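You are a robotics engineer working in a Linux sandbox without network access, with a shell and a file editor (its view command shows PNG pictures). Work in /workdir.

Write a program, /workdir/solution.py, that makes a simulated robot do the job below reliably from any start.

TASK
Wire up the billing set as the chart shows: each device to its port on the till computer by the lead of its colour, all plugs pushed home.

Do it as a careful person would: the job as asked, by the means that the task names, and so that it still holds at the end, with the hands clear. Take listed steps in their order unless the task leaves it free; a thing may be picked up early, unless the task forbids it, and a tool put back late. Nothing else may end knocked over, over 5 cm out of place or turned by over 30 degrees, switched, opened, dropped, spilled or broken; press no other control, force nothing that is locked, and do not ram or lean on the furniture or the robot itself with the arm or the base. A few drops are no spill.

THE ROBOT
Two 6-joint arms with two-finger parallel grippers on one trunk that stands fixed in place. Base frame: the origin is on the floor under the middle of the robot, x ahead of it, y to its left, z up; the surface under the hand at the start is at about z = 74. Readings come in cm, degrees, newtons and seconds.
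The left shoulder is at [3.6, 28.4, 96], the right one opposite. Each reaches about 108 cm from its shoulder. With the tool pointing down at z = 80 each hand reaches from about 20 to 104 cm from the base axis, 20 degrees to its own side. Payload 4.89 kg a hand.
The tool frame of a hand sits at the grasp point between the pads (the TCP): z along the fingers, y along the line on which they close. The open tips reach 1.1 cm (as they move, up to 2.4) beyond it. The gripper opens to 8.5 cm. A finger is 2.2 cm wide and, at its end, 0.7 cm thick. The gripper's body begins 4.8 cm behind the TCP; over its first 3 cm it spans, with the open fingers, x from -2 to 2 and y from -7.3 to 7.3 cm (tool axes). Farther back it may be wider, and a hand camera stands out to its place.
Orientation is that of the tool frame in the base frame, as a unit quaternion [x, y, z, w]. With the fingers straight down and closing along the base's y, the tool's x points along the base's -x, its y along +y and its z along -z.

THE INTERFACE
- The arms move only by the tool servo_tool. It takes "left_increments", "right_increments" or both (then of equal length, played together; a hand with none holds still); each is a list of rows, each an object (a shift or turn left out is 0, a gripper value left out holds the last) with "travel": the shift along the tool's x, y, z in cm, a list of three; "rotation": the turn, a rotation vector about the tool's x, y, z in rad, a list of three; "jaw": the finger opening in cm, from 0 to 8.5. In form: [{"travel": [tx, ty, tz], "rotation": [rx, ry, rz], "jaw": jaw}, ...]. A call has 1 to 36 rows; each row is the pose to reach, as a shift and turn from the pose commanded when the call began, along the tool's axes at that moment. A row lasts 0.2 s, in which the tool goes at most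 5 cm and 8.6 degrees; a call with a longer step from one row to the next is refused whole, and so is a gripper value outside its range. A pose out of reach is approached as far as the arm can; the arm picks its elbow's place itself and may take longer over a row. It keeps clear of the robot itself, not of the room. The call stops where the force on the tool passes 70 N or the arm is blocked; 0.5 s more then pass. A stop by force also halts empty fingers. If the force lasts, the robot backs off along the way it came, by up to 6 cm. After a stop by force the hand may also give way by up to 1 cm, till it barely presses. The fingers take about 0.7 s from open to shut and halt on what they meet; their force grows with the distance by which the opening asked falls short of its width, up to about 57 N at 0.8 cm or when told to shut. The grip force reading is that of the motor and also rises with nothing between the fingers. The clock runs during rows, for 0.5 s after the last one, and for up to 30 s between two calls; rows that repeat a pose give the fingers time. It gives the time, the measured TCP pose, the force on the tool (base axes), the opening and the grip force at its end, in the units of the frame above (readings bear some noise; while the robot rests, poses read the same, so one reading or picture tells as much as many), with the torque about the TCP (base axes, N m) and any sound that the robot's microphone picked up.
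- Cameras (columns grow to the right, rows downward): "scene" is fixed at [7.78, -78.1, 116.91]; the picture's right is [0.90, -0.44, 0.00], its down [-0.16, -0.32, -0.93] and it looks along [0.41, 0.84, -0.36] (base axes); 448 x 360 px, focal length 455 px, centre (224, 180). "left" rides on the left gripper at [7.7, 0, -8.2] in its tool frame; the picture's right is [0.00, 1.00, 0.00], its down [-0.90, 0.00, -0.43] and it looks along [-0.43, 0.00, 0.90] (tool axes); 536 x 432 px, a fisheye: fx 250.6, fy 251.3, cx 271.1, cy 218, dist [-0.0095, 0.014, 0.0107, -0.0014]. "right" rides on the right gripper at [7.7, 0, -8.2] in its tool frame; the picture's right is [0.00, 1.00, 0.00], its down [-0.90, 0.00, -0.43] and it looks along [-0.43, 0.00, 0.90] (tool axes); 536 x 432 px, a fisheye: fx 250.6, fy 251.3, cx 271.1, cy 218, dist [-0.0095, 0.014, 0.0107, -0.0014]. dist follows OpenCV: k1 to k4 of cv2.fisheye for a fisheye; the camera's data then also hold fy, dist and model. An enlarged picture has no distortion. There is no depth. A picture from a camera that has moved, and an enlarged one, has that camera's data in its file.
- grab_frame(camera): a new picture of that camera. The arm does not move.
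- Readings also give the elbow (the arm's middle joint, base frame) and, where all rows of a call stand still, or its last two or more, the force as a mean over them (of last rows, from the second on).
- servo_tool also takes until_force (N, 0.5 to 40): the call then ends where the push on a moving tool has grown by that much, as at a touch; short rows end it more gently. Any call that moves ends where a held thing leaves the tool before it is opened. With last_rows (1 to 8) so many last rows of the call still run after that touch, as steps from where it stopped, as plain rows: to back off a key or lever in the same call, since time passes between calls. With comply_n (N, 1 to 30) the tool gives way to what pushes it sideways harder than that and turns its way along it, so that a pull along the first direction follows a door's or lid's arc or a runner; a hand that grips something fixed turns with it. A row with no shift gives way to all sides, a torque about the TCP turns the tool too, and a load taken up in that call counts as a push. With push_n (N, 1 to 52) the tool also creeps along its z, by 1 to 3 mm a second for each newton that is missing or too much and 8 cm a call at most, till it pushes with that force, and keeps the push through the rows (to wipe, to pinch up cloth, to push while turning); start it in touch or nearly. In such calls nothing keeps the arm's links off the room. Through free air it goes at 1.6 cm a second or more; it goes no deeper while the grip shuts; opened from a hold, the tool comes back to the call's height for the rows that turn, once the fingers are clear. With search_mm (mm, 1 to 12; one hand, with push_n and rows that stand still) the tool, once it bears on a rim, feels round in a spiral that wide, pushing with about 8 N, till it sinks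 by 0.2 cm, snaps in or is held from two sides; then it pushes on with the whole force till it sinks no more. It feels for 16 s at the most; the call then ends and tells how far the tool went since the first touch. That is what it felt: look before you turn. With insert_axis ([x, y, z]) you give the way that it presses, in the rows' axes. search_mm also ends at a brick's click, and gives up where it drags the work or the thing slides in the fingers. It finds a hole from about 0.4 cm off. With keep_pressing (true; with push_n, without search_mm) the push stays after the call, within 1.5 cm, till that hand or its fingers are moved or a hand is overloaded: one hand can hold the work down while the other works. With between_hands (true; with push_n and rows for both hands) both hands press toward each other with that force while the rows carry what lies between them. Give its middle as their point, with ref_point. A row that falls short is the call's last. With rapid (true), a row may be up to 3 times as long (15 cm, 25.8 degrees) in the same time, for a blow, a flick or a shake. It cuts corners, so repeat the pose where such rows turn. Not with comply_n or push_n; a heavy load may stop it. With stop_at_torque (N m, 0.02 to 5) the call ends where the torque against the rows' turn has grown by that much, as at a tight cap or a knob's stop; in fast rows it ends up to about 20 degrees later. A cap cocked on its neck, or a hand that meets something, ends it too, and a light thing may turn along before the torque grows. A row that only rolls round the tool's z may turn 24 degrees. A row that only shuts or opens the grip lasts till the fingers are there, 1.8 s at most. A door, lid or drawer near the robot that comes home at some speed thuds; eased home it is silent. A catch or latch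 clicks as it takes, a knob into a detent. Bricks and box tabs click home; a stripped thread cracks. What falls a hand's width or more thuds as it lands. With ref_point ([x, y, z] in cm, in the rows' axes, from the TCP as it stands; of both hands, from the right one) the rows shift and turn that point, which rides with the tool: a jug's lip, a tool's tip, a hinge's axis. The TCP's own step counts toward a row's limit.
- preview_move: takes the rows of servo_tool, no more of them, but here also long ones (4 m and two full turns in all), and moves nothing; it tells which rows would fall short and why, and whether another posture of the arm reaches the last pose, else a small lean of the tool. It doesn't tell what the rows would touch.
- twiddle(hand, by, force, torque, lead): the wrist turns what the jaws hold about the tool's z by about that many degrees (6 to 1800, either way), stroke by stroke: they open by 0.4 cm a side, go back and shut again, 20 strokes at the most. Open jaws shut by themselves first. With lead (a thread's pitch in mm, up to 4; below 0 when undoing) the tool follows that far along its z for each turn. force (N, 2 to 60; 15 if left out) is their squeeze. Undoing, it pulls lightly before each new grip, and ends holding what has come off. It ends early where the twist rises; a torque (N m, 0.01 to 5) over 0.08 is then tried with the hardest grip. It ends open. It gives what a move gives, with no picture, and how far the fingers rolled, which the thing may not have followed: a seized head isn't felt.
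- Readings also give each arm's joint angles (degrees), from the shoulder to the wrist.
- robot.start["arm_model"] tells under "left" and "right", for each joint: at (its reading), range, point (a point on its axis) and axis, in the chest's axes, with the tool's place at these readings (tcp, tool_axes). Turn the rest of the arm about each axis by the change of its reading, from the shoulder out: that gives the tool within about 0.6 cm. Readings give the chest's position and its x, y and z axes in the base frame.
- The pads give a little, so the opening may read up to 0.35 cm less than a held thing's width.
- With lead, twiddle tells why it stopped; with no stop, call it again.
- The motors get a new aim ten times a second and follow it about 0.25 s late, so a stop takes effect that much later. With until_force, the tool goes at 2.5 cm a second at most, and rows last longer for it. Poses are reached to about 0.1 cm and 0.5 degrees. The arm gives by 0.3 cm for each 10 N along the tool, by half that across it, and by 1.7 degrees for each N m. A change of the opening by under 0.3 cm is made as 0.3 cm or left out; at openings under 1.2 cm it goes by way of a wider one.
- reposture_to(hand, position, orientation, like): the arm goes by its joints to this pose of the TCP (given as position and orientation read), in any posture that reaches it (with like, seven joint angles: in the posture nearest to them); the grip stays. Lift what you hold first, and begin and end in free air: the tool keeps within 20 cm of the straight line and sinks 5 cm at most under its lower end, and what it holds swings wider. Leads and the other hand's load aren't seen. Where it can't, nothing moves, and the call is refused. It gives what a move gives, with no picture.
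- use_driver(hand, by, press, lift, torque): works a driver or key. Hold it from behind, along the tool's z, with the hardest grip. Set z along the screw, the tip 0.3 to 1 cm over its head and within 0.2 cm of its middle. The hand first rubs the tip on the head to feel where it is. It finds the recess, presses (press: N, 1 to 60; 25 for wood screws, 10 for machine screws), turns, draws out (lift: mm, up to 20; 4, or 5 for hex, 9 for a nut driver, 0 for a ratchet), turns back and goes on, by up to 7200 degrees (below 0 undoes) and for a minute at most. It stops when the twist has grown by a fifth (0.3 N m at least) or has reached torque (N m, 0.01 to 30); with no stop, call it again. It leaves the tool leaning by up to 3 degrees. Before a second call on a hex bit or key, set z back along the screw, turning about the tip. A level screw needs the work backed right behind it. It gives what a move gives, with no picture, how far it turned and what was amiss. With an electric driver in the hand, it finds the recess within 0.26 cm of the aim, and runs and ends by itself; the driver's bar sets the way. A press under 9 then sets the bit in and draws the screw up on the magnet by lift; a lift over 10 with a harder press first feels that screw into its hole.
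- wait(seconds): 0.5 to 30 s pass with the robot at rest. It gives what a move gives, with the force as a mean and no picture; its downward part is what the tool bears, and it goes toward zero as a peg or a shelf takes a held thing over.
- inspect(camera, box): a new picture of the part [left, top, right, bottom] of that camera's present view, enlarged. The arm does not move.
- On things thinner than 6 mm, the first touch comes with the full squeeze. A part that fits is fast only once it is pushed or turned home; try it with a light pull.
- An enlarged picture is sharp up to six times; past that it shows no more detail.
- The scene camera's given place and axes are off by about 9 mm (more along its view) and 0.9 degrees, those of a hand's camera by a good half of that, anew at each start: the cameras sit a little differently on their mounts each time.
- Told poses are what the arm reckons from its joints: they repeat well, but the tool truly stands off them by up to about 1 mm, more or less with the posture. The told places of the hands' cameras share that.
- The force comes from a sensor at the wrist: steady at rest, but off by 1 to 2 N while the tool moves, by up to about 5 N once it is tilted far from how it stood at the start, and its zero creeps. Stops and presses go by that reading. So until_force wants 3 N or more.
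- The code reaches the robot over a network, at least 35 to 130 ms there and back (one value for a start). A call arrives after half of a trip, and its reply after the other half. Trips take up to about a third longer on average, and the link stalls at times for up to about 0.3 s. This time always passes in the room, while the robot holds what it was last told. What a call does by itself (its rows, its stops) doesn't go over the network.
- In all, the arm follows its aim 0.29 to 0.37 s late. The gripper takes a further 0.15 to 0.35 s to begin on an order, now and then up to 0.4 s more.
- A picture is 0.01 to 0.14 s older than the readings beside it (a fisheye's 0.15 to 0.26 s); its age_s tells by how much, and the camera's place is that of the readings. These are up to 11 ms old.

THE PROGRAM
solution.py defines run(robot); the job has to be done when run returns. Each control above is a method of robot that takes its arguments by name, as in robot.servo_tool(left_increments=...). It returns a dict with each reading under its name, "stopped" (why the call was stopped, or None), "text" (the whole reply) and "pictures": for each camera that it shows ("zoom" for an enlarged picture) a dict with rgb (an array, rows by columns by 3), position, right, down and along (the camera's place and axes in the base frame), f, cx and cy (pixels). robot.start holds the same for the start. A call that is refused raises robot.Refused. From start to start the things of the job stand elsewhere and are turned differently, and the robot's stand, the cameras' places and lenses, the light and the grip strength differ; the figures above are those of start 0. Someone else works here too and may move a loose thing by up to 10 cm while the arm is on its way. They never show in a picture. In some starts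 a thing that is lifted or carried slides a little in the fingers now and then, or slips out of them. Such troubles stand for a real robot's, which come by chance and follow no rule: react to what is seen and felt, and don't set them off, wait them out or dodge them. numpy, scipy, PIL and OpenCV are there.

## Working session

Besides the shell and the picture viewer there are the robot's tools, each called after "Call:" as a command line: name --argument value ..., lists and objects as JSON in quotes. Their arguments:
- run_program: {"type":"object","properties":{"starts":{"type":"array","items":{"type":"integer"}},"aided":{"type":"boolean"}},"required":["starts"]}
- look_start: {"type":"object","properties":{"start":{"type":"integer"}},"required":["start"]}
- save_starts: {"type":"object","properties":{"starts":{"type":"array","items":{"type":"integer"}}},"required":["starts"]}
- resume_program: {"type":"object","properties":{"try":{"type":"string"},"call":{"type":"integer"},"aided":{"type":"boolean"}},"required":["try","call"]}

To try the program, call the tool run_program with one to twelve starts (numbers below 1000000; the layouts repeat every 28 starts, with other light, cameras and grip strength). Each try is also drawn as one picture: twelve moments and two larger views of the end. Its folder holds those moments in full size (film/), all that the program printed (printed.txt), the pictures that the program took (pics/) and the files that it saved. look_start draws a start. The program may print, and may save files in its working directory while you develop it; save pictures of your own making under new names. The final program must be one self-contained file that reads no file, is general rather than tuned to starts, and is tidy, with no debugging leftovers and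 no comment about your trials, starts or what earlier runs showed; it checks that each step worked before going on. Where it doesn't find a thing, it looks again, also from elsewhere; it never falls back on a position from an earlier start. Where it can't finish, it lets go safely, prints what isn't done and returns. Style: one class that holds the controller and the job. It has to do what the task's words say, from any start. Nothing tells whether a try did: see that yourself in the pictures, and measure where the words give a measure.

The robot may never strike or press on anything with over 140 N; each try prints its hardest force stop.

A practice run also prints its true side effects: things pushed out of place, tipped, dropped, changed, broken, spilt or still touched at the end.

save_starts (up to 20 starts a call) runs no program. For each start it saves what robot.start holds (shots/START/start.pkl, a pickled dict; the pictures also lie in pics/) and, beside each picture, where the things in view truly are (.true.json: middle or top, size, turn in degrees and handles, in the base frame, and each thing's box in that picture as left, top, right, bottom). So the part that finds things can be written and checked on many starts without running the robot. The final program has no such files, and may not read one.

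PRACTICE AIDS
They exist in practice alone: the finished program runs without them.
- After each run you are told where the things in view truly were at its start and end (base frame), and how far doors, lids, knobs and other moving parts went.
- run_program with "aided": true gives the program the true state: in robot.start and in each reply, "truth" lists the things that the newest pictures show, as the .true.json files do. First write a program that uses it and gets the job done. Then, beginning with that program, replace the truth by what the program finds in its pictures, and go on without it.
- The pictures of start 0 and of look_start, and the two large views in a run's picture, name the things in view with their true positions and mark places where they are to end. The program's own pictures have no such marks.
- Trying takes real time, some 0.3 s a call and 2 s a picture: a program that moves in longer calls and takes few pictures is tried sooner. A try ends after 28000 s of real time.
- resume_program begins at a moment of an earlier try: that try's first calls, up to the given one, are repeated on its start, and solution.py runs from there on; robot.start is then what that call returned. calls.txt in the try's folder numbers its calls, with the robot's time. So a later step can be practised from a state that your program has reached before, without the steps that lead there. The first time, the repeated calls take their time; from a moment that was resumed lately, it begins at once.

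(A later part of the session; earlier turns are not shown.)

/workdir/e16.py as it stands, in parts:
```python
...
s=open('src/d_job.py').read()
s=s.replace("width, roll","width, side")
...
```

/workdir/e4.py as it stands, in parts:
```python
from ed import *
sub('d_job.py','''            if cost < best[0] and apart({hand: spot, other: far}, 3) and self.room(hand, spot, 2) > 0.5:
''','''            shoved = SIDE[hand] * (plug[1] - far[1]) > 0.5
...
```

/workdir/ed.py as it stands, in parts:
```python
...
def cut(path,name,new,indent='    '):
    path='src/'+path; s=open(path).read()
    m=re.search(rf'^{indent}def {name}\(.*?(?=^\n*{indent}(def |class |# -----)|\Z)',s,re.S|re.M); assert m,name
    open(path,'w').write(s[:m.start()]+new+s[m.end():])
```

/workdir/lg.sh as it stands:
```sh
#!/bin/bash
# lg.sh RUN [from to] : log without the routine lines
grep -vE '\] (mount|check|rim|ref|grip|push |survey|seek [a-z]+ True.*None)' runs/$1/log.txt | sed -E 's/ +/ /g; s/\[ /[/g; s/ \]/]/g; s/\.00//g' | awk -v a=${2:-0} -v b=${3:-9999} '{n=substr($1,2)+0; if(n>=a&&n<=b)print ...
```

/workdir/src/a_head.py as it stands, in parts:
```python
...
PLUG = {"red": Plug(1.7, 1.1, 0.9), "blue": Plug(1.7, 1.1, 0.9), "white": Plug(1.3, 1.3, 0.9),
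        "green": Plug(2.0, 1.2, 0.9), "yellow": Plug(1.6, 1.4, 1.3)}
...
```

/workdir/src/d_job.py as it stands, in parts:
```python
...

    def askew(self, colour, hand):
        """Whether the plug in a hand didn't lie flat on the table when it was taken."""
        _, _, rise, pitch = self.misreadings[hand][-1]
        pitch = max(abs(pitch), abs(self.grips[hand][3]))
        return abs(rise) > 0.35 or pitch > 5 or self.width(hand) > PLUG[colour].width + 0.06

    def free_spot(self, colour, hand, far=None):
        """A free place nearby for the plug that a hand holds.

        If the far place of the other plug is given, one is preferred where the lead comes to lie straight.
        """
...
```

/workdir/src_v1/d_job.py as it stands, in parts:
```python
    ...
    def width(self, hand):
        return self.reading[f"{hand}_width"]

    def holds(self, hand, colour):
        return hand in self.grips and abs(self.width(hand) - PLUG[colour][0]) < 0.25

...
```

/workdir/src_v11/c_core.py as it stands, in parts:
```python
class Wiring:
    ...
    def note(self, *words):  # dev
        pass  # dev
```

Call:
run_program --starts '[2,4,5,8,16,23]' --aided true

```text
start 2: the program ran to its end; ended at 716 s after 412 calls; force stops 0; side effects: none; picture: runs/049_start2/film.png
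truly, at the start (base frame, cm): blue lead middle [50.8, 13.8, 74.3]; blue plug middle [48.1, 35.7, 74.5], turned 7.0 degrees; blue plug middle [53.5, -8.1, 74.5], turned -173.0 degrees; red lead middle [31.9, -0.9, 74.3]; red plug middle [30.8, 21.2, 74.5], turned 3.0 degrees; red plug middle [33.2, -22.9, 74.5], turned -177.0 degrees; green lead middle [50.8, 3.7, 74.3]; green plug middle [47.9, 25.6, 74.6], turned 8.0 degrees; green plug middle [54.0, -18.2, 74.6], turned -171.0 degrees; yellow lead middle [36.4, 11.6, 74.3]; yellow plug middle [37.0, 33.9, 74.7], turned -2.0 degrees; yellow plug middle [35.8, -10.7, 74.7], turned 178.0 degrees; white lead middle [42.5, -2.6, 74.3]; white plug middle [38.6, 19.2, 74.6], turned 10.0 degrees; white plug middle [46.4, -24.3, 74.6], turned -170.0 degrees; price display middle [64.2, -9.9, 83.0], turned -90.0 degrees
truly, at the end (base frame, cm): blue lead middle [44.7, 21.4, 74.8]; blue plug middle [54.8, 33.3, 76.2], turned -90.0 degrees; blue plug middle [55.1, 9.2, 76.1], turned -91.0 degrees; red lead middle [45.3, 18.8, 75.2]; red plug middle [58.1, 20.8, 76.2], turned -91.0 degrees; red plug middle [55.1, 13.2, 76.2], turned -90.0 degrees; green lead middle [45.4, -5.6, 74.7]; green plug middle [55.1, 1.2, 76.2], turned -91.0 degrees; green plug middle [58.1, -9.9, 76.2], turned -89.0 degrees; yellow lead middle [44.3, -11.5, 75.0]; yellow plug middle [55.3, -2.8, 76.2], turned -90.0 degrees; yellow plug middle [56.3, -18.4, 76.2], turned -90.0 degrees; white lead middle [47.1, -10.9, 74.9]; white plug middle [55.1, 5.2, 76.2], turned -89.0 degrees; white plug middle [55.6, -26.4, 76.1], turned -91.0 degrees; back panel middle [46.7, 50.3, 79.4], turned -90.0 degrees

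start 4: the program ran to its end; ended at 552 s after 377 calls; force stops 0; side effects: none; picture: runs/049_start4/film.png
truly, at the start (base frame, cm): blue lead middle [47.6, 15.5, 74.4]; blue plug middle [37.6, 35.1, 74.5], turned -148.0 degrees; blue plug middle [55.2, -5.2, 74.5], turned 19.0 degrees; red lead middle [33.2, -3.9, 74.3]; red plug middle [31.0, 18.1, 74.5], turned 10.0 degrees; red plug middle [34.2, -26.0, 74.5], turned -179.0 degrees; green lead middle [43.6, 7.5, 74.5]; green plug middle [49.8, 28.2, 74.6], turned -5.0 degrees; green plug middle [29.9, -8.7, 74.6], turned 113.0 degrees; yellow lead middle [34.1, 9.4, 74.4]; yellow plug middle [34.4, 31.6, 74.7], turned -1.0 degrees; yellow plug middle [35.2, -12.9, 74.8], turned -175.0 degrees; white lead middle [38.8, -1.4, 74.3]; white plug middle [37.9, 20.8, 74.6], turned 2.0 degrees; white plug middle [39.7, -23.4, 74.6], turned -178.0 degrees; slotted upright middle [58.5, 45.8, 86.2], turned -90.0 degrees
truly, at the end (base frame, cm): blue lead middle [46.4, 18.1, 75.0]; blue plug middle [54.8, 33.4, 76.2], turned 91.0 degrees; blue plug middle [55.1, 9.1, 76.2], turned 91.0 degrees; red lead middle [45.4, 18.9, 75.0]; red plug middle [58.1, 20.8, 76.2], turned -91.0 degrees; red plug middle [55.1, 13.1, 76.2], turned -90.0 degrees; green lead middle [46.5, -1.4, 75.0]; green plug middle [55.1, 1.1, 76.2], turned -91.0 degrees; green plug middle [58.1, -9.9, 76.2], turned -90.0 degrees; yellow lead middle [44.4, -11.4, 74.8]; yellow plug middle [55.3, -2.9, 76.2], turned -90.0 degrees; yellow plug middle [56.3, -18.4, 76.2], turned -90.0 degrees; white lead middle [46.8, -10.7, 75.4]; white plug middle [55.1, 5.1, 76.2], turned -90.0 degrees; white plug middle [55.6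, -26.1, 76.2], turned -89.0 degrees; back panel middle [46.7, 50.3, 79.4], turned -90.0 degrees

start 5: the program ran to its end; ended at 1264 s after 762 calls; force stops 0; side effects: none; picture: runs/049_start5/film.png
truly, at the start (base frame, cm): blue lead middle [46.9, -6.8, 74.3]; blue plug middle [45.4, 15.2, 74.5], turned 4.0 degrees; blue plug middle [48.3, -28.9, 74.5], turned -176.0 degrees; red lead middle [27.5, -16.9, 74.3]; red plug middle [28.7, 5.2, 74.5], turned -3.0 degrees; red plug middle [26.5, -38.9, 74.5], turned 177.0 degrees; green lead middle [44.4, -18.9, 74.3]; green plug middle [44.0, 3.2, 74.6], turned 2.0 degrees; green plug middle [44.3, -41.0, 74.6], turned 179.0 degrees; yellow lead middle [34.5, -8.9, 74.3]; yellow plug middle [32.2, 13.2, 74.7], turned -1.0 degrees; yellow plug middle [38.0, -30.9, 74.7], turned -174.0 degrees; white lead middle [36.1, -5.9, 74.4]; white plug middle [38.2, 16.1, 74.6], turned -5.0 degrees; white plug middle [33.8, -27.9, 74.6], turned -179.0 degrees; bar code reader middle [59.1, 5.8, 80.7], turned -90.0 degrees
truly, at the end (base frame, cm): blue lead middle [39.9, 4.9, 74.8]; blue plug middle [49.6, 18.2, 76.2], turned -87.0 degrees; blue plug middle [50.1, -5.9, 76.2], turned -89.0 degrees; red lead middle [41.9, -1.7, 75.3]; red plug middle [53.1, 5.7, 76.2], turned -90.0 degrees; red plug middle [50.1, -1.9, 76.3], turned -90.0 degrees; green lead middle [42.6, -15.0, 74.9]; green plug middle [50.1, -13.9, 76.2], turned -91.0 degrees; green plug middle [53.1, -24.9, 76.2], turned -91.0 degrees; yellow lead middle [43.2, -19.7, 75.6]; yellow plug middle [50.3, -17.9, 76.2], turned -89.0 degrees; yellow plug middle [51.3, -33.3, 76.2], turned -91.0 degrees; white lead middle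 [41.4, -25.4, 74.9]; white plug middle [50.1, -9.9, 76.2], turned -89.0 degrees; white plug middle [49.7, -40.9, 76.2], turned -95.0 degrees; slotted upright middle [53.5, 30.8, 86.2], turned -90.0 degrees

start 8: the program ran to its end; ended at 955 s after 491 calls; force stops 0; side effects: none; picture: runs/049_start8/film.png
truly, at the start (base frame, cm): blue lead middle [47.9, -1.9, 74.3]; blue plug middle [45.7, 20.0, 74.5], turned 6.0 degrees; blue plug middle [51.3, -23.7, 74.6], turned -172.0 degrees; red lead middle [33.4, -10.8, 74.3]; red plug middle [30.6, 11.1, 74.5], turned 8.0 degrees; red plug middle [36.4, -32.7, 74.5], turned -172.0 degrees; green lead middle [50.1, -13.2, 74.3]; green plug middle [53.4, 8.6, 74.6], turned -8.0 degrees; green plug middle [47.9, -35.2, 74.6], turned 177.0 degrees; yellow lead middle [48.1, -2.7, 74.4]; yellow plug middle [52.7, 18.8, 74.7], turned -3.0 degrees; yellow plug middle [44.7, -24.4, 74.7], turned -177.0 degrees; white lead middle [39.4, -10.9, 74.3]; white plug middle [37.9, 11.2, 74.6], turned 4.0 degrees; white plug middle [40.7, -32.9, 74.6], turned -176.0 degrees; bar code reader middle [64.2, 10.8, 80.7], turned -90.0 degrees
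truly, at the end (base frame, cm): blue lead middle [45.1, 10.6, 74.8]; blue plug middle [54.8, 23.4, 76.2], turned -90.0 degrees; blue plug middle [55.1, -0.8, 76.2], turned -90.0 degrees; red lead middle [45.3, 8.7, 75.1]; red plug middle [58.1, 10.8, 76.2], turned -90.0 degrees; red plug middle [55.1, 3.2, 76.2], turned -90.0 degrees; green lead middle [45.7, -16.7, 74.8]; green plug middle [55.1, -8.8, 76.2], turned -90.0 degrees; green plug middle [58.1, -20.0, 76.2], turned -89.0 degrees; yellow lead middle [44.5, -20.6, 74.8]; yellow plug middle [55.3, -12.8, 76.2], turned -90.0 degrees; yellow plug middle [56.3, -28.5, 76.2], turned -89.0 degrees; white lead middle [47.1, -20.8, 75.2]; white plug middle [55.1, -4.8, 76.2], turned -90.0 degrees; white plug middle [55.6, -36.4, 76.2], turned -90.0 degrees; back panel middle [46.7, 40.3, 79.4], turned -90.0 degrees

start 16: the program ran to its end; ended at 780 s after 438 calls; force stops 0; side effects: none; picture: runs/049_start16/film.png
truly, at the start (base frame, cm): blue lead middle [42.2, 3.5, 74.3]; blue plug middle [43.3, 25.5, 74.5], turned -3.0 degrees; blue plug middle [41.1, -18.6, 74.5], turned 177.0 degrees; red lead middle [26.5, -4.8, 74.3]; red plug middle [27.5, 17.3, 74.5], turned -2.0 degrees; red plug middle [25.6, -26.9, 74.5], turned 178.0 degrees; green lead middle [47.3, -8.4, 74.3]; green plug middle [47.0, 13.6, 74.6], turned 1.0 degrees; green plug middle [47.7, -30.5, 74.6], turned -179.0 degrees; yellow lead middle [31.3, 1.5, 74.3]; yellow plug middle [31.8, 23.8, 74.7], turned -1.0 degrees; yellow plug middle [30.8, -20.8, 74.7], turned 179.0 degrees; white lead middle [36.9, -8.7, 74.3]; white plug middle [34.8, 13.3, 74.6], turned 5.0 degrees; white plug middle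 [38.9, -30.7, 74.6], turned -175.0 degrees; price display middle [59.2, -14.9, 83.0], turned -90.0 degrees
truly, at the end (base frame, cm): blue lead middle [39.8, 16.3, 74.8]; blue plug middle [49.8, 28.3, 76.2], turned -90.0 degrees; blue plug middle [50.1, 4.3, 76.2], turned -90.0 degrees; red lead middle [40.3, 13.5, 75.0]; red plug middle [53.1, 15.8, 76.2], turned -91.0 degrees; red plug middle [50.1, 8.3, 76.2], turned -90.0 degrees; green lead middle [40.4, -10.2, 74.8]; green plug middle [50.1, -3.7, 76.2], turned -90.0 degrees; green plug middle [53.1, -14.9, 76.2], turned -89.0 degrees; yellow lead middle [39.3, -16.4, 75.1]; yellow plug middle [50.3, -7.7, 76.2], turned -90.0 degrees; yellow plug middle [51.3, -23.4, 76.2], turned -90.0 degrees; white lead middle [42.1, -15.8, 75.0]; white plug middle [50.1, 0.2, 76.2], turned -89.0 degrees; white plug middle [50.6, -31.3, 76.2], turned -91.0 degrees; slotted upright middle [53.5, 40.8, 86.2], turned -90.0 degrees

start 23: the program ran to its end; ended at 536 s after 374 calls; force stops 0; side effects: none; picture: runs/049_start23/film.png
truly, at the start (base frame, cm): blue lead middle [45.5, 8.2, 74.3]; blue plug middle [44.2, 30.3, 74.5], turned 3.0 degrees; blue plug middle [46.9, -13.9, 74.5], turned -177.0 degrees; red lead middle [29.8, -3.6, 74.3]; red plug middle [27.8, 18.4, 74.5], turned 5.0 degrees; red plug middle [31.9, -25.6, 74.5], turned -175.0 degrees; green lead middle [44.1, -5.4, 74.3]; green plug middle [47.4, 16.4, 74.6], turned -15.0 degrees; green plug middle [43.3, -27.5, 74.6], turned 180.0 degrees; yellow lead middle [35.2, 4.4, 74.3]; yellow plug middle [37.6, 26.6, 74.7], turned -6.0 degrees; yellow plug middle [32.8, -17.7, 74.7], turned 174.0 degrees; white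 lead middle [37.4, -5.7, 74.3]; white plug middle [37.8, 16.4, 74.6], turned -3.0 degrees; white plug middle [37.9, -27.9, 74.6], turned -178.0 degrees; bar code reader middle [59.1, 15.8, 80.7], turned -90.0 degrees
truly, at the end (base frame, cm): blue lead middle [43.9, 12.0, 74.9]; blue plug middle [49.7, 28.6, 76.2], turned -92.0 degrees; blue plug middle [50.1, 4.3, 76.2], turned -90.0 degrees; red lead middle [40.4, 13.9, 75.0]; red plug middle [53.1, 15.8, 76.2], turned -90.0 degrees; red plug middle [50.1, 8.3, 76.2], turned -90.0 degrees; green lead middle [43.2, -14.2, 74.9]; green plug middle [50.1, -3.8, 76.2], turned -90.0 degrees; green plug middle [53.1, -15.0, 76.2], turned -87.0 degrees; yellow lead middle [39.4, -16.4, 75.0]; yellow plug middle [50.3, -7.8, 76.2], turned -90.0 degrees; yellow plug middle [51.3, -23.4, 76.2], turned -90.0 degrees; white lead middle [43.2, -15.1, 74.7]; white plug middle [50.1, 0.2, 76.2], turned -89.0 degrees; white plug middle [50.6, -31.9, 76.2], turned -93.0 degrees; slotted upright middle [53.5, 40.8, 86.2], turned -90.0 degrees
```

```bash
cd /workdir && for s in 2 4 5 8 16 23; do echo == $s; cat runs/049_start$s/printed.txt; W=140 ./lg.sh 049_start$s | grep -E -A1 'ANEW|HEARD|LAY|LOST|SHORT|FORCE|CRASH' | grep -v '^--' | head -24; done
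```

```text
== 2
[53 79s] LAY ANEW blue left [40.5 -12. -90.] 1.06
[61 138s] look for blue right ([40.1 -11.44 -86.]) [40.5 -12. -90.]
[139 244s] LAY ANEW green left [40.5 -12. -90.] 0.94
[147 310s] look for green right ([41.6 -11.81 -90.]) [40.5 -12. -90.]
[227 426s] LAY ANEW white right [40.5 12. 90.] 5.42
[235 484s] look for white left ([41.5 11.69 91.]) [40.5 12. 90.]
== 4
[75 108s] LAY ANEW blue left [44.48 -9. -90.] 0
[83 168s] look for blue right ([44.84 -9. -87.]) [44.48 -9. -90.]
== 5
[52 67s] NO LAY ANEW green left
[52 67s] LAY DOWN left [0.59 0. -2.41 0.] [42.5 5.56 92.51]
[54 74s] SHORT set_down row 9 (left hand): the force on the tool changed by as much as w {left:([-0.05 -0.01 -0.14] [0.5 -0.8 0.7])}
[64 86s] order bgwyr {y:w}
[91 126s] LAY ANEW blue right [35.5 12. 90.] 8.12
[99 198s] look for blue left ([35.2 11.59 90.]) [35.5 12. 90.]
[113 220s] LAY DOWN left [0.6 0. -2.17 0.] [35.17 5.08 88.96]
[121 235s] look for blue left ([35.67 7.06 57.]) [35.17 5.08 88.96]
[130 246s] LAY DOWN left [0.53 0. -2.47 0.] [35.55 7.65 88.52]
[132 251s] SHORT set_down row 9 (left hand): the force on the tool changed by as much as w {left:([0.03 0.02 -0.17] [-0.5 -0.2 0.9])}
[138 261s] look for blue left ([35.37 8.63 73.]) [35.55 7.65 88.52]
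[219 377s] LAY DOWN left [0.61 0. -2.13 0.] [40.54 10.55 90.36]
[227 392s] look for green left ([40.5 10.73 86.]) [40.54 10.55 90.36]
[236 404s] LAY DOWN left [0.61 0. -2.17 0.] [41.6 10.29 88.89]
[244 419s] look for green left ([41.6 10.83 88.]) [41.6 10.29 88.89]
[308 507s] LAY DOWN left [0.59 0. -2.35 0.] [42.3 11.33 71.72]
[310 516s] SHORT set_down row 9 (left hand): the force on the tool changed by as much as w {left:([-0.03 -0.04 -0.16] [0.1 -0.2 1.1])}
[316 526s] look for white left ([42.4 11.66 59.]) [42.3 11.33 71.72]
[329 539s] LAY ANEW white right [28.5 12. 90.] 7.83
[337 601s] look for white left ([28.23 12.49 92.]) [28.5 12. 90.]
[346 614s] LAY DOWN left [0.58 0. -2.1 0.] [42.5 11.96 70.09]
[354 632s] look for white left ([42.53 11.89 69.] [21.3 23.53 84.]) [42.5 11.96 70.09]
[436 752s] NO LAY ANEW yellow left
[436 752s] LAY DOWN left [0.63 -0. -2.05 0.] [33.63 20.57 93.45]
== 8
[53 70s] LAY ANEW yellow right [42.41 12. 90.] 0.14
[61 136s] look for yellow left ([42.05 11.67 94.]) [42.41 12. 90.]
[89 193s] SHORT back_off {right:([-0.36 0.1 -0.18] [0.5 0.4 -6.])}
[91 195s] RIM yellow device 0.40 white [-0.6 0.26]
[180 332s] LAY ANEW blue left [32.41 -12. -90.] 7.94
[188 390s] look for blue right ([32.31 -11.7 -92.]) [32.41 -12. -90.]
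[268 517s] LAY ANEW green right [35.41 12. 90.] 0
[276 583s] look for green left ([36.35 11.5 83.]) [35.41 12. 90.]
[360 718s] LAY ANEW white right [36.41 12. 90.] 0
[368 782s] look for white left ([36.75 11.64 89.]) [36.41 12. 90.]
== 16
[53 70s] LAY ANEW green left [34.48 -12. -90.] 3.76
[61 127s] look for green right ([34.38 -10.99 -83.]) [34.48 -12. -90.]
[138 229s] LAY ANEW blue left [28.48 -12. -90.] 10.87
[146 295s] look for blue right ([28.35 -11.49 -89.]) [28.48 -12. -90.]
[223 404s] LAY ANEW white right [39.48 12. 90.] 2.20
[231 465s] look for white left ([39.65 12.11 89.]) [39.48 12. 90.]
[362 631s] LAY ANEW red left [29.48 -12. -90.] 0
[370 694s] look for red right ([29.08 -10.99 -83.]) [29.48 -12. -90.]
== 23
[130 173s] LAY ANEW blue left [28.46 -12. -90.] 3.28
[138 231s] look for blue right ([28.5 -11.28 -83.]) [28.46 -12. -90.]
```

```bash
cd /workdir; md5sum solution.py final_v11.py; W=135 ./lg.sh 049_start5 100 800 | grep -v 'look for' | uniq -f2 | head -80; grep -E 'ref |RETAKE' runs/049_start5/log.txt | sed -E 's/ +/ /g' | head -30
```

```text
ceb55080af17bbbf35891c155e4f1426  solution.py
2a4cbea1445933a760a4fca401c4d779  final_v11.py
[104 207s] haul blue right 0 None None [35.03 4.56 89.]
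[111 217s] lift blue () 0
[113 220s] RETAKE blue left
[113 220s] LAY DOWN left [0.6 0. -2.17 0.] [35.17 5.08 88.96]
[121 235s] haul blue right 0.26 None None [35.67 7.06 57.]
[127 243s] grasp blue () {left:(1.67 77.02)}
[128 243s] lift blue () 0
[130 246s] RETAKE blue left
[130 246s] LAY DOWN left [0.53 0. -2.47 0.] [35.55 7.65 88.52]
[132 251s] SHORT set_down row 9 (left hand): the force on the tool changed by as much as w {left:([0.03 0.02 -0.17] [-0.5 -0.2 0.9])}
[138 261s] haul blue right 0.16 None None [35.37 8.63 73.]
[144 270s] grasp blue () {left:(1.73 76.98)}
[145 270s] lift blue () 0
[190 336s] seek blue True 0.88 [51.08 18.21 -2.07] 0.01 [51.53 18.54 4.29]
[194 340s] order gwyr {w:b g:b y:w}
[194 340s] plan green 6.37 (left)
[205 356s] haul green left 5.54 [40.5 12.13 94.47] 5 [43.9 -31.44 -85.53]
[210 364s] haul green left 2.60 None None [44.3 -31.41 -90.]
[217 374s] lift green (blue) 2.60
[219 377s] RETAKE green left
[219 377s] LAY DOWN left [0.61 0. -2.13 0.] [40.54 10.55 90.36]
[227 392s] haul green right 2.60 None None [40.5 10.73 86.]
[234 401s] lift green (blue) 2.60
[236 404s] RETAKE green left
[236 404s] LAY DOWN left [0.61 0. -2.17 0.] [41.6 10.29 88.89]
[244 419s] haul green right 2.60 None None [41.6 10.83 88.]
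[251 428s] lift green (blue) 2.60
[295 490s] order wyr {b:g w:b g:b y:w}
[295 490s] plan white 0.30 (left right)
[303 501s] grasp white () {left:(1.28 77) right:(1.28 76.73)}
[305 501s] lift white (blue) 0
[308 507s] RETAKE white left
[308 507s] LAY DOWN left [0.59 0. -2.35 0.] [42.3 11.33 71.72]
[310 516s] SHORT set_down row 9 (left hand): the force on the tool changed by as much as w {left:([-0.03 -0.04 -0.16] [0.1 -0.2 1.1])}
[316 526s] haul white right 0 None None [42.4 11.66 59.]
[318 527s] haul white right 0 None None [42.4 11.63 59.]
[322 531s] haul white right 0 None None [42.43 11.63 59.]
[329 539s] LAY ANEW white right [28.5 12. 90.] 7.83
[337 601s] haul white right 0 None None [28.23 12.49 92.]
[344 611s] lift white () 0
[346 614s] RETAKE white left
[346 614s] LAY DOWN left [0.58 0. -2.1 0.] [42.5 11.96 70.09]
[354 632s] haul white right 0 None None [42.53 11.89 69.]
[361 641s] lift white () 0
[410 709s] order yr {b:wg g:bw y:w}
[410 709s] plan yellow 4.69 (left)
[421 725s] haul yellow left 3.73 [28.5 18.13 102.45] 21 [36.37 -17.52 -77.55]
[426 741s] haul yellow left 0 None None [35.93 -17.64 -80.]
[428 742s] haul yellow left 0 None None [35.93 -17.64 -79.]
[432 746s] haul yellow left 0 None None [35.93 -17.67 -79.]
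[436 752s] NO LAY ANEW yellow left
[436 752s] LAY DOWN left [0.63 -0. -2.05 0.] [33.63 20.57 93.45]
[448 775s] order ry {b:g g:bw}
[448 775s] plan red 4.69 (left)
[459 790s] haul red left 3.67 [40.5 15.13 74.8] 5 [29.04 -27.05 -105.2]
[464 802s] haul red left 0 None None [28.6 -26.97 -102.]
[468 805s] haul red left 0 None None [28.57 -26.97 -106.]
[474 812s] NO LAY ANEW red left
[474 812s] LAY DOWN left [0.6 0. -2.22 0.] [43.34 11.58 69.03]
[486 830s] order yr {b:rg g:bw}
[486 830s] plan yellow 2.79 (left)
[497 846s] haul yellow left 1.82 [34.5 21.13 92.52] 17 [36.22 -18.04 -87.48]
[502 858s] haul yellow left 0 None None [35.43 -17.64 -85.]
[509 868s] lift yellow () 0
[511 871s] RETAKE yellow left
[511 871s] LAY DOWN left [0.58 -0. -2. 0.] [35.53 20.52 89.57]
[519 885s] haul yellow right 0 None None [35.7 21.59 108.]
[526 895s] lift yellow () 0
[528 898s] RETAKE yellow left
[528 898s] LAY DOWN left [0.58 0. -2.02 0.] [31.03 20.13 96.46]
[536 914s] haul yellow right 2.38 [34.5 -25.87 -85.55] 12 [31.28 15.5 94.45]
[541 924s] haul yellow right 0 None None [33.23 15.23 94.]
[548 934s] lift yellow () 0
[592 996s] order r {r:y b:rg w:y g:bwy y:r}
[592 996s] plan red 3.66 (left)
[603 1011s] haul red left 2.73 [31.5 15.13 88.04] 17 [30.16 -24.05 -91.96]
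[608 1027s] haul red left 3.13 [31.5 21.13 91.93] 21 [32.73 -15.35 -88.07]
[613 1038s] haul red left 3.65 [28.5 21.13 101.12] 27 [34.96 -11.74 -78.88]
[619 1050s] haul red left 1.39 None None [35.77 -16.97 -101.]
[625 1060s] grasp red () {right:(1.73 77.02)}
[34 45s] ref left green [ 0.35 -4. ]
[72 98s] ref right blue [-0.1 0. ]
[111 217s] ref left blue [ 0.35 -4. ]
[113 220s] RETAKE blue left
[128 243s] ref left blue [ 0.35 -6. ]
[130 246s] RETAKE blue left
[145 270s] ref left blue [ 0.29 -4. ]
[202 353s] ref left green [ 0.35 -6. ]
[217 374s] ref right green [-0.16 0. ]
[219 377s] RETAKE green left
[234 401s] ref left green [ 0.38 -6. ]
[236 404s] RETAKE green left
[251 428s] ref left green [ 0.41 -6. ]
[304 501s] ref left white [0.38 0. ]
[305 501s] ref right white [-0.07 2. ]
[308 507s] RETAKE white left
[344 611s] ref left white [ 0.44 -8. ]
[346 614s] RETAKE white left
[361 641s] ref left white [ 0.35 -6. ]
[418 722s] ref left yellow [ 0.38 -6. ]
[456 787s] ref left red [ 0.32 -4. ]
[494 842s] ref left yellow [ 0.41 -6. ]
[509 868s] ref right yellow [-0.07 0. ]
[511 871s] RETAKE yellow left
[526 895s] ref left yellow [ 0.44 -6. ]
[528 898s] RETAKE yellow left
[548 934s] ref left yellow [ 0.35 -6. ]
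[600 1007s] ref left red [ 0.44 -6. ]
[626 1060s] ref right red [-0.25 -2. ]
[628 1063s] RETAKE red left
```

```bash
cd /workdir && awk '{n=substr($1,2)+0; if(n>=62&&n<=125)print}' runs/049_start8/log.txt | sed -E 's/ +/ /g' | cut -c1-200
```

```text
[68 146s] ref left yellow [ 0.08 -2. ]
[68 146s] lift yellow () 0.00
[73 157s] rim yellow device 0.99 yellow [ 0.04 -0.01]
[75 159s] rim yellow device 0.68 yellow [ 0.08 -0. ]
[75 159s] grip right yellow [0.08 2. ] 0.02
[88 192s] PUSH FAILED yellow device 0.4:1 0.7:4 0.9:11 1.1:14 1.1:21 1.2:25 1.2:32 1.3:36 1.4:42 SEARCH [-0.44 -0.59 0.93] None PULL 0.5
[89 193s] SHORT back_off {right:([-0.36 0.1 -0.18] [ 0.5 0.4 -6. ])}
[91 195s] RIM yellow device 0.40 white [-0.6 0.26]
[93 197s] RIM yellow device 0.32 white [-0.04 0.3 ]
[99 209s] rim yellow till 0.99 yellow [-0.09 -0.1 ]
[101 212s] rim yellow till 0.99 yellow [-0.01 -0.01]
[101 212s] grip left yellow [-0.04 0. ] 0.03
[111 226s] push yellow till 0.5:-0 0.8:2 1.2:4 1.4:11 1.5:13 1.9:10* 2.0:16 2.0:23
[118 233s] seek yellow True 0.94 [ 53.93 -28.32 -0.55] 0.01 [ 57.53 -28.34 -0.04]
[120 237s] CHECK yellow device [0.05 0.01 0. ] 0.80 0.02 0.49 0.61 0.55
[122 239s] CHECK yellow device [-0.02 0.05 0. ] 0.78 0.02 0.55 0.56 0.55
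[124 242s] CHECK yellow device [ 0.02 -0.06 0. ] 0.72 0.02 0.60 0.65 0.55
```

```bash
cd /workdir && python3 - <<'E'
exec(open('ed.py').read())
cut('d_job.py','askew','''    def askew(self, colour, hand):
        """Whether the plug in a hand didn't lie flat on the table when it was taken.

        A slant that the camera reads on all plugs alike doesn't count.
        """
        *earlier, last = self.misreadings[hand]
        _, _, rise, pitch = np.minimum(abs(last), abs(last - np.median(earlier, axis=0)))
        pitch = max(pitch, abs(self.grips[hand][3]))
        return rise > 0.35 or pitch > 5 or self.width(hand) > PLUG[colour].width + 0.06
''')
E
cat > inj_b.py <<'E'
class Inj(Dev):
    done = ()
    def take(s, colour, holds, width, side=0):
        if len(s.grips) == 1 and colour not in s.done:
            s.missed.append(list(holds.values())[0])
            s.faked = getattr(s, 'faked', 0) + 1
            return False
        return super().take(colour, holds, width, side)
    def fetch_anew(s, colour, holds):
        r = super().fetch_anew(colour, holds)
        s.done += (colour,)
        s.missed = []
        s.note('INJECTED', colour, r)
        return r


def run(robot):
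    w = Inj(robot)
    try: w.run()
    except Exception: w.note('CRASH', traceback.format_exc())
    w.note('END', len(w.filled))
E
./mk.sh inj_b.py; python3 -c "import solution"
```

```text
(no output)
```

Call:
run_program --starts '[17,2,16,8,24]' --aided true

```text
start 17: the program ran to its end; ended at 605 s after 402 calls; force stops 0; side effects: none; picture: runs/050_start17/film.png
truly, at the start (base frame, cm): blue lead middle [52.6, 11.7, 74.3]; blue plug middle [52.5, 33.8, 74.5], turned 0.0 degrees; blue plug middle [52.7, -10.4, 74.5], turned -180.0 degrees; red lead middle [32.3, 7.8, 74.3]; red plug middle [34.4, 29.8, 74.6], turned -10.0 degrees; red plug middle [31.6, -14.3, 74.5], turned 177.0 degrees; green lead middle [46.6, 2.7, 74.3]; green plug middle [49.1, 24.6, 74.6], turned -7.0 degrees; green plug middle [44.2, -19.2, 74.6], turned 176.0 degrees; yellow lead middle [33.4, 15.9, 74.3]; yellow plug middle [32.6, 38.2, 74.7], turned 1.0 degrees; yellow plug middle [33.9, -6.4, 74.7], turned -179.0 degrees; white lead middle [43.9, 11.2, 74.4]; white plug middle [41.5, 33.2, 74.6], turned 6.0 degrees; white plug middle [46.3, -10.7, 74.7], turned -175.0 degrees; slotted upright middle [58.5, 50.8, 86.2], turned -90.0 degrees
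truly, at the end (base frame, cm): blue lead middle [49.0, 21.9, 75.0]; blue plug middle [54.7, 38.2, 76.2], turned -90.0 degrees; blue plug middle [55.1, 14.2, 76.3], turned -90.0 degrees; red lead middle [45.4, 23.9, 75.0]; red plug middle [58.1, 25.8, 76.2], turned -92.0 degrees; red plug middle [55.1, 18.2, 76.2], turned -89.0 degrees; green lead middle [46.3, -2.8, 75.0]; green plug middle [55.1, 6.2, 76.2], turned -90.0 degrees; green plug middle [58.1, -4.9, 76.2], turned -89.0 degrees; yellow lead middle [44.4, -6.4, 75.0]; yellow plug middle [55.3, 2.3, 76.2], turned -90.0 degrees; yellow plug middle [56.3, -13.4, 76.2], turned -90.0 degrees; white lead middle [47.2, -4.6, 74.9]; white plug middle [55.1, 10.3, 76.2], turned -90.0 degrees; white plug middle [54.6, -21.3, 76.2], turned -92.0 degrees; back panel middle [46.7, 55.3, 79.4], turned -90.0 degrees

start 2: the program ran to its end; ended at 1545 s after 955 calls; force stops 0; side effects: none; picture: runs/050_start2/film.png
truly, at the start (base frame, cm): blue lead middle [50.8, 13.8, 74.3]; blue plug middle [48.1, 35.7, 74.5], turned 7.0 degrees; blue plug middle [53.5, -8.1, 74.5], turned -173.0 degrees; red lead middle [31.9, -0.9, 74.3]; red plug middle [30.8, 21.2, 74.5], turned 3.0 degrees; red plug middle [33.2, -22.9, 74.5], turned -177.0 degrees; green lead middle [50.8, 3.7, 74.3]; green plug middle [47.9, 25.6, 74.6], turned 8.0 degrees; green plug middle [54.0, -18.2, 74.6], turned -171.0 degrees; yellow lead middle [36.4, 11.6, 74.3]; yellow plug middle [37.0, 33.9, 74.7], turned -2.0 degrees; yellow plug middle [35.8, -10.7, 74.7], turned 178.0 degrees; white lead middle [42.5, -2.6, 74.3]; white plug middle [38.6, 19.2, 74.6], turned 10.0 degrees; white plug middle [46.4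, -24.3, 74.6], turned -170.0 degrees; price display middle [64.2, -9.9, 83.0], turned -90.0 degrees
truly, at the end (base frame, cm): blue lead middle [44.8, 20.4, 75.2]; blue plug middle [54.6, 33.5, 76.1], turned -90.0 degrees; blue plug middle [55.1, 9.1, 76.1], turned -90.0 degrees; red lead middle [45.2, 18.1, 75.2]; red plug middle [58.1, 20.8, 76.2], turned -92.0 degrees; red plug middle [55.1, 13.1, 76.2], turned -89.0 degrees; green lead middle [48.1, -0.3, 75.3]; green plug middle [55.1, 1.1, 76.2], turned -89.0 degrees; green plug middle [58.1, -9.9, 76.3], turned 90.0 degrees; yellow lead middle [44.4, -11.3, 74.8]; yellow plug middle [55.3, -2.9, 76.2], turned -90.0 degrees; yellow plug middle [56.3, -18.4, 76.2], turned -89.0 degrees; white lead middle [46.7, -10.9, 75.2]; white plug middle [55.1, 5.1, 76.2], turned -89.0 degrees; white plug middle [54.9, -26.3, 76.1], turned -89.0 degrees; back panel middle [46.7, 50.3, 79.4], turned -90.0 degrees
Not done: some plugs could not be seen to be home.

start 16: the program ran to its end; ended at 961 s after 571 calls; force stops 0; side effects: none; picture: runs/050_start16/film.png
truly, at the start (base frame, cm): blue lead middle [42.2, 3.5, 74.3]; blue plug middle [43.3, 25.5, 74.5], turned -3.0 degrees; blue plug middle [41.1, -18.6, 74.5], turned 177.0 degrees; red lead middle [26.5, -4.8, 74.3]; red plug middle [27.5, 17.3, 74.5], turned -2.0 degrees; red plug middle [25.6, -26.9, 74.5], turned 178.0 degrees; green lead middle [47.3, -8.4, 74.3]; green plug middle [47.0, 13.6, 74.6], turned 1.0 degrees; green plug middle [47.7, -30.5, 74.6], turned -179.0 degrees; yellow lead middle [31.3, 1.5, 74.3]; yellow plug middle [31.8, 23.8, 74.7], turned -1.0 degrees; yellow plug middle [30.8, -20.8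, 74.7], turned 179.0 degrees; white lead middle [36.9, -8.7, 74.3]; white plug middle [34.8, 13.3, 74.6], turned 5.0 degrees; white plug middle [38.9, -30.7, 74.6], turned -175.0 degrees; price display middle [59.2, -14.9, 83.0], turned -90.0 degrees
truly, at the end (base frame, cm): blue lead middle [40.2, 15.4, 74.9]; blue plug middle [49.8, 28.2, 76.2], turned -90.0 degrees; blue plug middle [50.1, 4.3, 76.2], turned -90.0 degrees; red lead middle [41.2, 14.8, 75.1]; red plug middle [53.1, 15.8, 76.2], turned -91.0 degrees; red plug middle [50.1, 8.3, 76.2], turned -90.0 degrees; green lead middle [40.6, -8.9, 74.8]; green plug middle [50.1, -3.7, 76.2], turned -90.0 degrees; green plug middle [53.1, -14.9, 76.1], turned -90.0 degrees; yellow lead middle [39.3, -16.3, 75.1]; yellow plug middle [50.3, -7.7, 76.2], turned -90.0 degrees; yellow plug middle [51.3, -23.3, 76.2], turned -90.0 degrees; white lead middle [44.6, -14.6, 75.4]; white plug middle [50.1, 0.3, 76.2], turned 91.0 degrees; white plug middle [50.6, -31.3, 76.2], turned -91.0 degrees; slotted upright middle [53.5, 40.8, 86.2], turned -90.0 degrees

start 8: the program ran to its end; ended at 1223 s after 646 calls; force stops 1, the hardest at 70 N; side effects: none; picture: runs/050_start8/film.png
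truly, at the start (base frame, cm): blue lead middle [47.9, -1.9, 74.3]; blue plug middle [45.7, 20.0, 74.5], turned 6.0 degrees; blue plug middle [51.3, -23.7, 74.6], turned -172.0 degrees; red lead middle [33.4, -10.8, 74.3]; red plug middle [30.6, 11.1, 74.5], turned 8.0 degrees; red plug middle [36.4, -32.7, 74.5], turned -172.0 degrees; green lead middle [50.1, -13.2, 74.3]; green plug middle [53.4, 8.6, 74.6], turned -8.0 degrees; green plug middle [47.9, -35.2, 74.6], turned 177.0 degrees; yellow lead middle [48.1, -2.7, 74.4]; yellow plug middle [52.7, 18.8, 74.7], turned -3.0 degrees; yellow plug middle [44.7, -24.4, 74.7], turned -177.0 degrees; white lead middle [39.4, -10.9, 74.3]; white plug middle [37.9, 11.2, 74.6], turned 4.0 degrees; white plug middle [40.7, -32.9, 74.6], turned -176.0 degrees; bar code reader middle [64.2, 10.8, 80.7], turned -90.0 degrees
truly, at the end (base frame, cm): blue lead middle [45.1, 11.0, 74.8]; blue plug middle [54.9, 23.3, 76.2], turned -90.0 degrees; blue plug middle [55.1, -0.8, 76.2], turned -90.0 degrees; red lead middle [45.3, 8.8, 75.1]; red plug middle [58.1, 10.8, 76.2], turned -91.0 degrees; red plug middle [55.1, 3.2, 76.2], turned -90.0 degrees; green lead middle [45.5, -16.0, 74.9]; green plug middle [55.1, -8.8, 76.2], turned -90.0 degrees; green plug middle [58.1, -19.9, 76.2], turned -89.0 degrees; yellow lead middle [44.4, -21.1, 74.8]; yellow plug middle [55.3, -12.8, 76.2], turned -91.0 degrees; yellow plug middle [56.3, -28.4, 76.2], turned -89.0 degrees; white lead middle [47.1, -20.7, 75.2]; white plug middle [55.1, -4.8, 76.2], turned -89.0 degrees; white plug middle [55.6, -36.4, 76.1], turned -90.0 degrees; back panel middle [46.7, 40.3, 79.4], turned -90.0 degrees

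start 24: the program ran to its end; ended at 887 s after 518 calls; force stops 0; side effects: none; picture: runs/050_start24/film.png
truly, at the start (base frame, cm): blue lead middle [47.4, 17.1, 74.3]; blue plug middle [44.2, 39.0, 74.5], turned 8.0 degrees; blue plug middle [50.6, -4.8, 74.5], turned -172.0 degrees; red lead middle [32.8, 5.3, 74.3]; red plug middle [36.5, 26.9, 74.6], turned -20.0 degrees; red plug middle [31.8, -16.8, 74.5], turned 178.0 degrees; green lead middle [51.7, 9.9, 74.3]; green plug middle [50.3, 31.9, 74.6], turned 4.0 degrees; green plug middle [53.1, -12.2, 74.6], turned -176.0 degrees; yellow lead middle [34.3, 14.4, 74.3]; yellow plug middle [31.7, 36.5, 74.7], turned 4.0 degrees; yellow plug middle [37.0, -7.7, 74.7], turned -173.0 degrees; white lead middle [39.8, 7.6, 74.3]; white plug middle [39.5, 29.8, 74.6], turned 1.0 degrees; white plug middle [40.1, -14.5, 74.6], turned -179.0 degrees; price display middle [64.2, -4.9, 83.0], turned -90.0 degrees
truly, at the end (base frame, cm): blue lead middle [45.3, 27.9, 74.8]; blue plug middle [54.8, 38.3, 76.2], turned -89.0 degrees; blue plug middle [55.1, 14.6, 76.2], turned -91.0 degrees; red lead middle [45.3, 24.0, 75.1]; red plug middle [58.1, 25.8, 76.2], turned -91.0 degrees; red plug middle [55.1, 18.5, 76.2], turned -89.0 degrees; green lead middle [45.3, 0.1, 74.8]; green plug middle [55.1, 6.6, 76.2], turned -91.0 degrees; green plug middle [58.1, -4.9, 76.2], turned -90.0 degrees; yellow lead middle [44.4, -6.2, 75.0]; yellow plug middle [55.3, 2.5, 76.2], turned -89.0 degrees; yellow plug middle [56.3, -13.4, 76.2], turned -90.0 degrees; white lead middle [47.3, -5.7, 75.1]; white plug middle [55.1, 10.5, 76.2], turned -88.0 degrees; white plug middle [55.6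, -21.4, 76.2], turned -91.0 degrees; back panel middle [46.7, 55.3, 79.4], turned -90.0 degrees
```

```bash
cd /workdir && for s in 17 2 16 8 24; do echo == $s; cat runs/050_start$s/printed.txt; W=120 ./lg.sh 050_start$s | grep -E 'ANEW|HEARD|LAY|LOST|SHORT|FORCE|CRASH|INJ|tug|plan|FAILED' | head -22; done
```

```text
== 17
[26 32s] plan blue 41.23 (right)
[28 36s] tug blue left [52.59 33.99 88.] 1.70 1 [46.01 36.38 98.21]
[47 60s] plan white 1.01 (left right)
[109 140s] plan blue 1.80 (left right)
[165 214s] plan green 9.29 (right)
[191 276s] LAY ANEW green right [42.56 12. 90.] 0
[217 367s] INJECTED green False
[244 403s] plan green 0 (left)
[279 447s] plan red 1.40 (left right)
[330 514s] plan yellow 0 (left right)
== 2
Not done: some plugs could not be seen to be home.
[26 32s] plan blue 5.05 (left)
[61 103s] LAY ANEW blue left [40.5 -12. -90.] 1.12
[89 199s] INJECTED blue False
[119 240s] plan blue 0 (left)
[153 286s] plan green 6.20 (left)
[186 343s] LAY ANEW green left [41.5 -12. -90.] 2.25
[211 434s] INJECTED green False
[247 491s] plan green 0.71 (right)
[270 522s] plan green 0.18 (right)
[294 553s] plan green 0.26 (right)
[317 585s] plan green 0.09 (right)
[334 608s] plan yellow 0 (left right)
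[387 678s] plan green 20.13 (right)
[389 681s] tug green left [43.3 15.96 33.69] 0.40 0 [46.8 22.02 33.69]
[408 706s] plan green 0.86 (right)
[425 730s] plan white 7.30 (right)
[460 797s] LAY ANEW white right [35.5 12. 90.] 0
[489 896s] INJECTED white False
[509 933s] PUSH FAILED white device 0.4:-0 0.7:5 0.8:15 0.9:19 1.0:25 1.0:31 1.1:36 1.4:36 1.4:42 SEARCH [-0.17 -0.83 0.
[556 995s] plan white 0 (left)
[589 1039s] plan red 0 (left right)
[644 1112s] plan green 4.80 (left)
== 16
[26 32s] plan green 4.03 (left)
[59 90s] LAY ANEW green left [34.47 -12. -90.] 3.79
[85 181s] INJECTED green False
[112 217s] plan green 1.11 (right)
[145 259s] plan blue 0 (left right)
[199 335s] plan white 21 (right)
[201 338s] tug white right [39.03 -33.6 -112.] 1.30 0 [40.77 -23.75 -78.25]
[226 374s] plan white 9.21 (right)
[246 418s] LAY ANEW white right [39.47 12. 90.] 5.15
[274 518s] INJECTED white False
[303 556s] plan white 21 (right)
[305 559s] tug white right [46.07 -16.63 4.76] 0.40 0 [49.57 -22.69 4.76]
[324 582s] plan white 20.73 (right)
[326 585s] tug white right [44.67 -20.83 -33.69] 0.40 0 [39.67 -29.49 -33.69]
[345 611s] plan white 0 (right)
[379 658s] plan yellow 0 (left right)
[434 729s] plan red 2.73 (left)
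[467 778s] LAY ANEW red left [29.47 -12. -90.] 3
[492 862s] INJECTED red False
[518 897s] plan red 0 (right)
== 8
[26 33s] plan yellow 2.88 (right)
[59 92s] LAY ANEW yellow right [42.42 12. 90.] 0.15
[86 186s] INJECTED yellow False
[115 226s] plan yellow 0 (left)
[149 274s] plan blue 5.71 (left)
[178 332s] LAY ANEW blue left [36.42 -12. -90.] 6.84
[196 409s] INJECTED blue False
[222 466s] LOST {'left'} push
[222 466s] SHORT push row 1 (left hand): the force on the tool passed its limit at 70 {left:([-0.17 0. -0.46] [-2. 0.2 0
[223 467s] PUSH FAILED blue device 0.4:4 0.5:11 0.7:15 0.7:20 0.8:26 0.9:31 0.9:36 1.1:38 1.3:38 1.5:39 1.9:37 2.0:38 2.
[258 535s] LOST {'left'} push
[259 536s] PUSH FAILED blue device 0.1:8 0.1:14 0.2:21 0.2:28 0.4:29 0.5:36 0.6:38 0.8:38 1.1:37 1.3:38 1.4:44 SEARCH [0
[261 540s] FORCE release ([-8.7 0.6 -4.5] [0.4 0.2 0.2])
[295 586s] plan green 5.24 (right)
[304 601s] LOST {'right'} fetch
[304 601s] SHORT fetch row 2 (right hand): the held thing left the tool; the commanded {right:([0.02 -0.02 0.04] [0.6 0.
[314 613s] plan blue 0.19 (right)
[349 661s] plan green 8.28 (right)
[376 716s] LAY ANEW green right [36.42 12. 90.] 0
[403 814s] INJECTED green False
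[428 848s] plan green 0 (left)
[461 894s] plan white 5.96 (right)
== 24
[26 32s] plan green 41.67 (left right)
[28 36s] tug green right [53.19 -12.22 -87.] 2 -1 [49.69 -18.28 -90.61]
[37 51s] SHORT tug row 5 (right hand): the force on the tool changed by as much as {right:([0.03 -0. -0.03] [0. -0.4 0.8
[47 62s] plan green 0 (left right)
[102 135s] plan white 4.01 (right)
[135 189s] LAY ANEW white right [37.62 12. 90.] 3.96
[153 266s] INJECTED white False
[179 302s] plan white 0 (left)
[213 348s] plan blue 6.37 (left)
[242 401s] LAY ANEW blue left [40.62 -12. -90.] 5.19
[268 500s] INJECTED blue False
[295 540s] plan blue 0 (left)
[331 588s] plan red 0 (left right)
[385 661s] plan yellow 2.74 (right)
[418 711s] LAY ANEW yellow right [35.62 12. 90.] 0
[436 780s] INJECTED yellow False
[465 819s] plan yellow 0 (left)
```

```bash
cd /workdir && sh(){ awk -v a=$2 -v b=$3 '{n=substr($1,2)+0; if(n>=a&&n<=b)print}' runs/$1/log.txt | grep -vE 'survey|order' | sed -E 's/ +/ /g; s/\[ /[/g; s/ \]/]/g' | cut -c1-${W:-190}; }; echo == 8; sh 050_start8 196 295; echo == 2; sh 050_start2 211 335; echo; sh 050_start2 489 556
```

```text
== 8
[196 409s] look for blue right ([35.96 -5.91 -86.]) [35.99 -5.84 -86.]
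[196 409s] haul blue left 20.00 None None [35.96 -5.91 -86.]
[196 409s] INJECTED blue False
[196 409s] lift blue () 0.00
[201 420s] rim blue device 0.98 blue [0.01 0.]
[203 422s] rim blue device 0.98 blue [-0.03 0.01]
[203 422s] grip left blue [-0.1 2.] 0.01
[222 466s] LOST {'left'} push
[222 466s] SHORT push row 1 (left hand): the force on the tool passed its limit at 70 {left:([-0.17 0. -0.46] [-2. 0.2 0.6])}
[223 467s] PUSH FAILED blue device 0.4:4 0.5:11 0.7:15 0.7:20 0.8:26 0.9:31 0.9:36 1.1:38 1.3:38 1.5:39 1.9:37 2.0:38 2.1:46 SEARCH [0.7 0.3 -0.1] None PULL 3.8
[232 478s] CHECK blue device [0.03 -0.01 0.] 0.93 0.02 0.41 0.41 0.90
[234 480s] CHECK blue device [-0. 0.05 0.] 0.92 0.01 0.59 0.30 0.90
[236 483s] CHECK blue device [0.01 -0.06 0.] 0.90 0.01 0.57 0.54 0.85
[240 494s] take seated blue device 0.85 1.68
[241 494s] ref left blue [-0.16 4.]
[258 535s] LOST {'left'} push
[259 536s] PUSH FAILED blue device 0.1:8 0.1:14 0.2:21 0.2:28 0.4:29 0.5:36 0.6:38 0.8:38 1.1:37 1.3:38 1.4:44 SEARCH [0.44 0.46 0.34] None PULL 3.4
[261 540s] FORCE release ([-8.7 0.6 -4.5] [0.4 0.2 0.2])
[268 548s] CHECK blue device [-0.02 -0.01 0.] 0.84 0.02 0.39 0.54 0.60
[270 550s] CHECK blue device [-0.02 0.02 0.] 0.85 0.01 0.75 0.53 0.60
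[272 553s] CHECK blue device [0.03 -0.05 0.] 0.83 0.01 0.59 0.86 0.55
[276 564s] take seated blue device 0.55 1.68
[277 564s] ref left blue [-0.1 2.]
[284 573s] push blue device 0.0:14 0.0:18 0.3:17 0.5:20* 0.5:26
[295 586s] plan green 5.24 (right)
== 2
[211 434s] look for green right ([43.73 4.62 -94.]) [43.76 4.62 -94.]
[211 434s] haul green left 20.31 None None [43.73 4.62 -94.]
[211 434s] INJECTED green False
[211 434s] lift green () 0.00
[216 445s] rim green till 0.99 green [-0.49 -0.09]
[218 447s] rim green till 0.99 green [-0.02 0.]
[218 447s] SLID left green [-0.28 -4.] 0.03
[228 461s] push green till 0.4:0 0.7:6 0.9:15 1.2:15 1.2:22 1.2:28 1.6:24* 1.6:29
[234 468s] seek blue True 0.96 [56.2 32.39 3.25] 0.02 [56.28 33.41 -2.25]
[239 481s] take seated blue device 0 1.73
[240 481s] ref left blue [-0.22 2.]
[247 491s] plan green 0.71 (right)
[254 502s] grasp green (right) {right:(1.19 76.99)}
[255 502s] TURN OVER green right -44
[270 522s] plan green 0.18 (right)
[277 533s] grasp green (right) {right:(1.19 76.97)}
[279 533s] TURN OVER green right 44
[294 553s] plan green 0.26 (right)
[301 564s] grasp green (right) {right:(1.19 77.02)}
[302 564s] TURN OVER green right -58
[317 585s] plan green 0.09 (right)
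[324 597s] grasp green (right) {right:(1.19 76.75)}
[334 608s] plan yellow 0.00 (left right)

[489 896s] INJECTED white False
[489 896s] lift white () 0.00
[494 906s] rim white device 0.99 white [0.01 0.03]
[496 908s] rim white device 0.98 white [-0.03 -0.]
[496 908s] grip right white [0.05 4.] 0.02
[509 933s] PUSH FAILED white device 0.4:-0 0.7:5 0.8:15 0.9:19 1.0:25 1.0:31 1.1:36 1.4:36 1.4:42 SEARCH [-0.17 -0.83 0.29] None PULL 0.4
[512 936s] RIM white device 0.17 white [-0.52 -0.53]
[514 938s] RIM white device 0.18 white [-0.03 0.46]
[521 945s] seek white True 0.97 [53.64 -26.51 1.7] 0.01 [56.96 -26.44 0.13]
[523 949s] check white device [0.02 0.04 0.] 0.96 0.02 0.01 0.43 0.25
[525 951s] CHECK white device [-0. 0. 0.] 0.91 0.01 -0.01 0.27 0.25
[527 953s] check white device [-0.03 -0.04 0.] 0.95 0.01 0.04 0.44 0.25
[531 964s] take seated white device 0.25 1.30
[532 964s] ref right white [-0.01 0.]
[545 983s] push white device 0.4:4 0.9:4 1.3:4 1.8:3 2.2:4 2.5:4 3.1:1 3.5:4 3.5:15 3.7:19* 3.7:26
[556 995s] plan white 0.00 (left)
```

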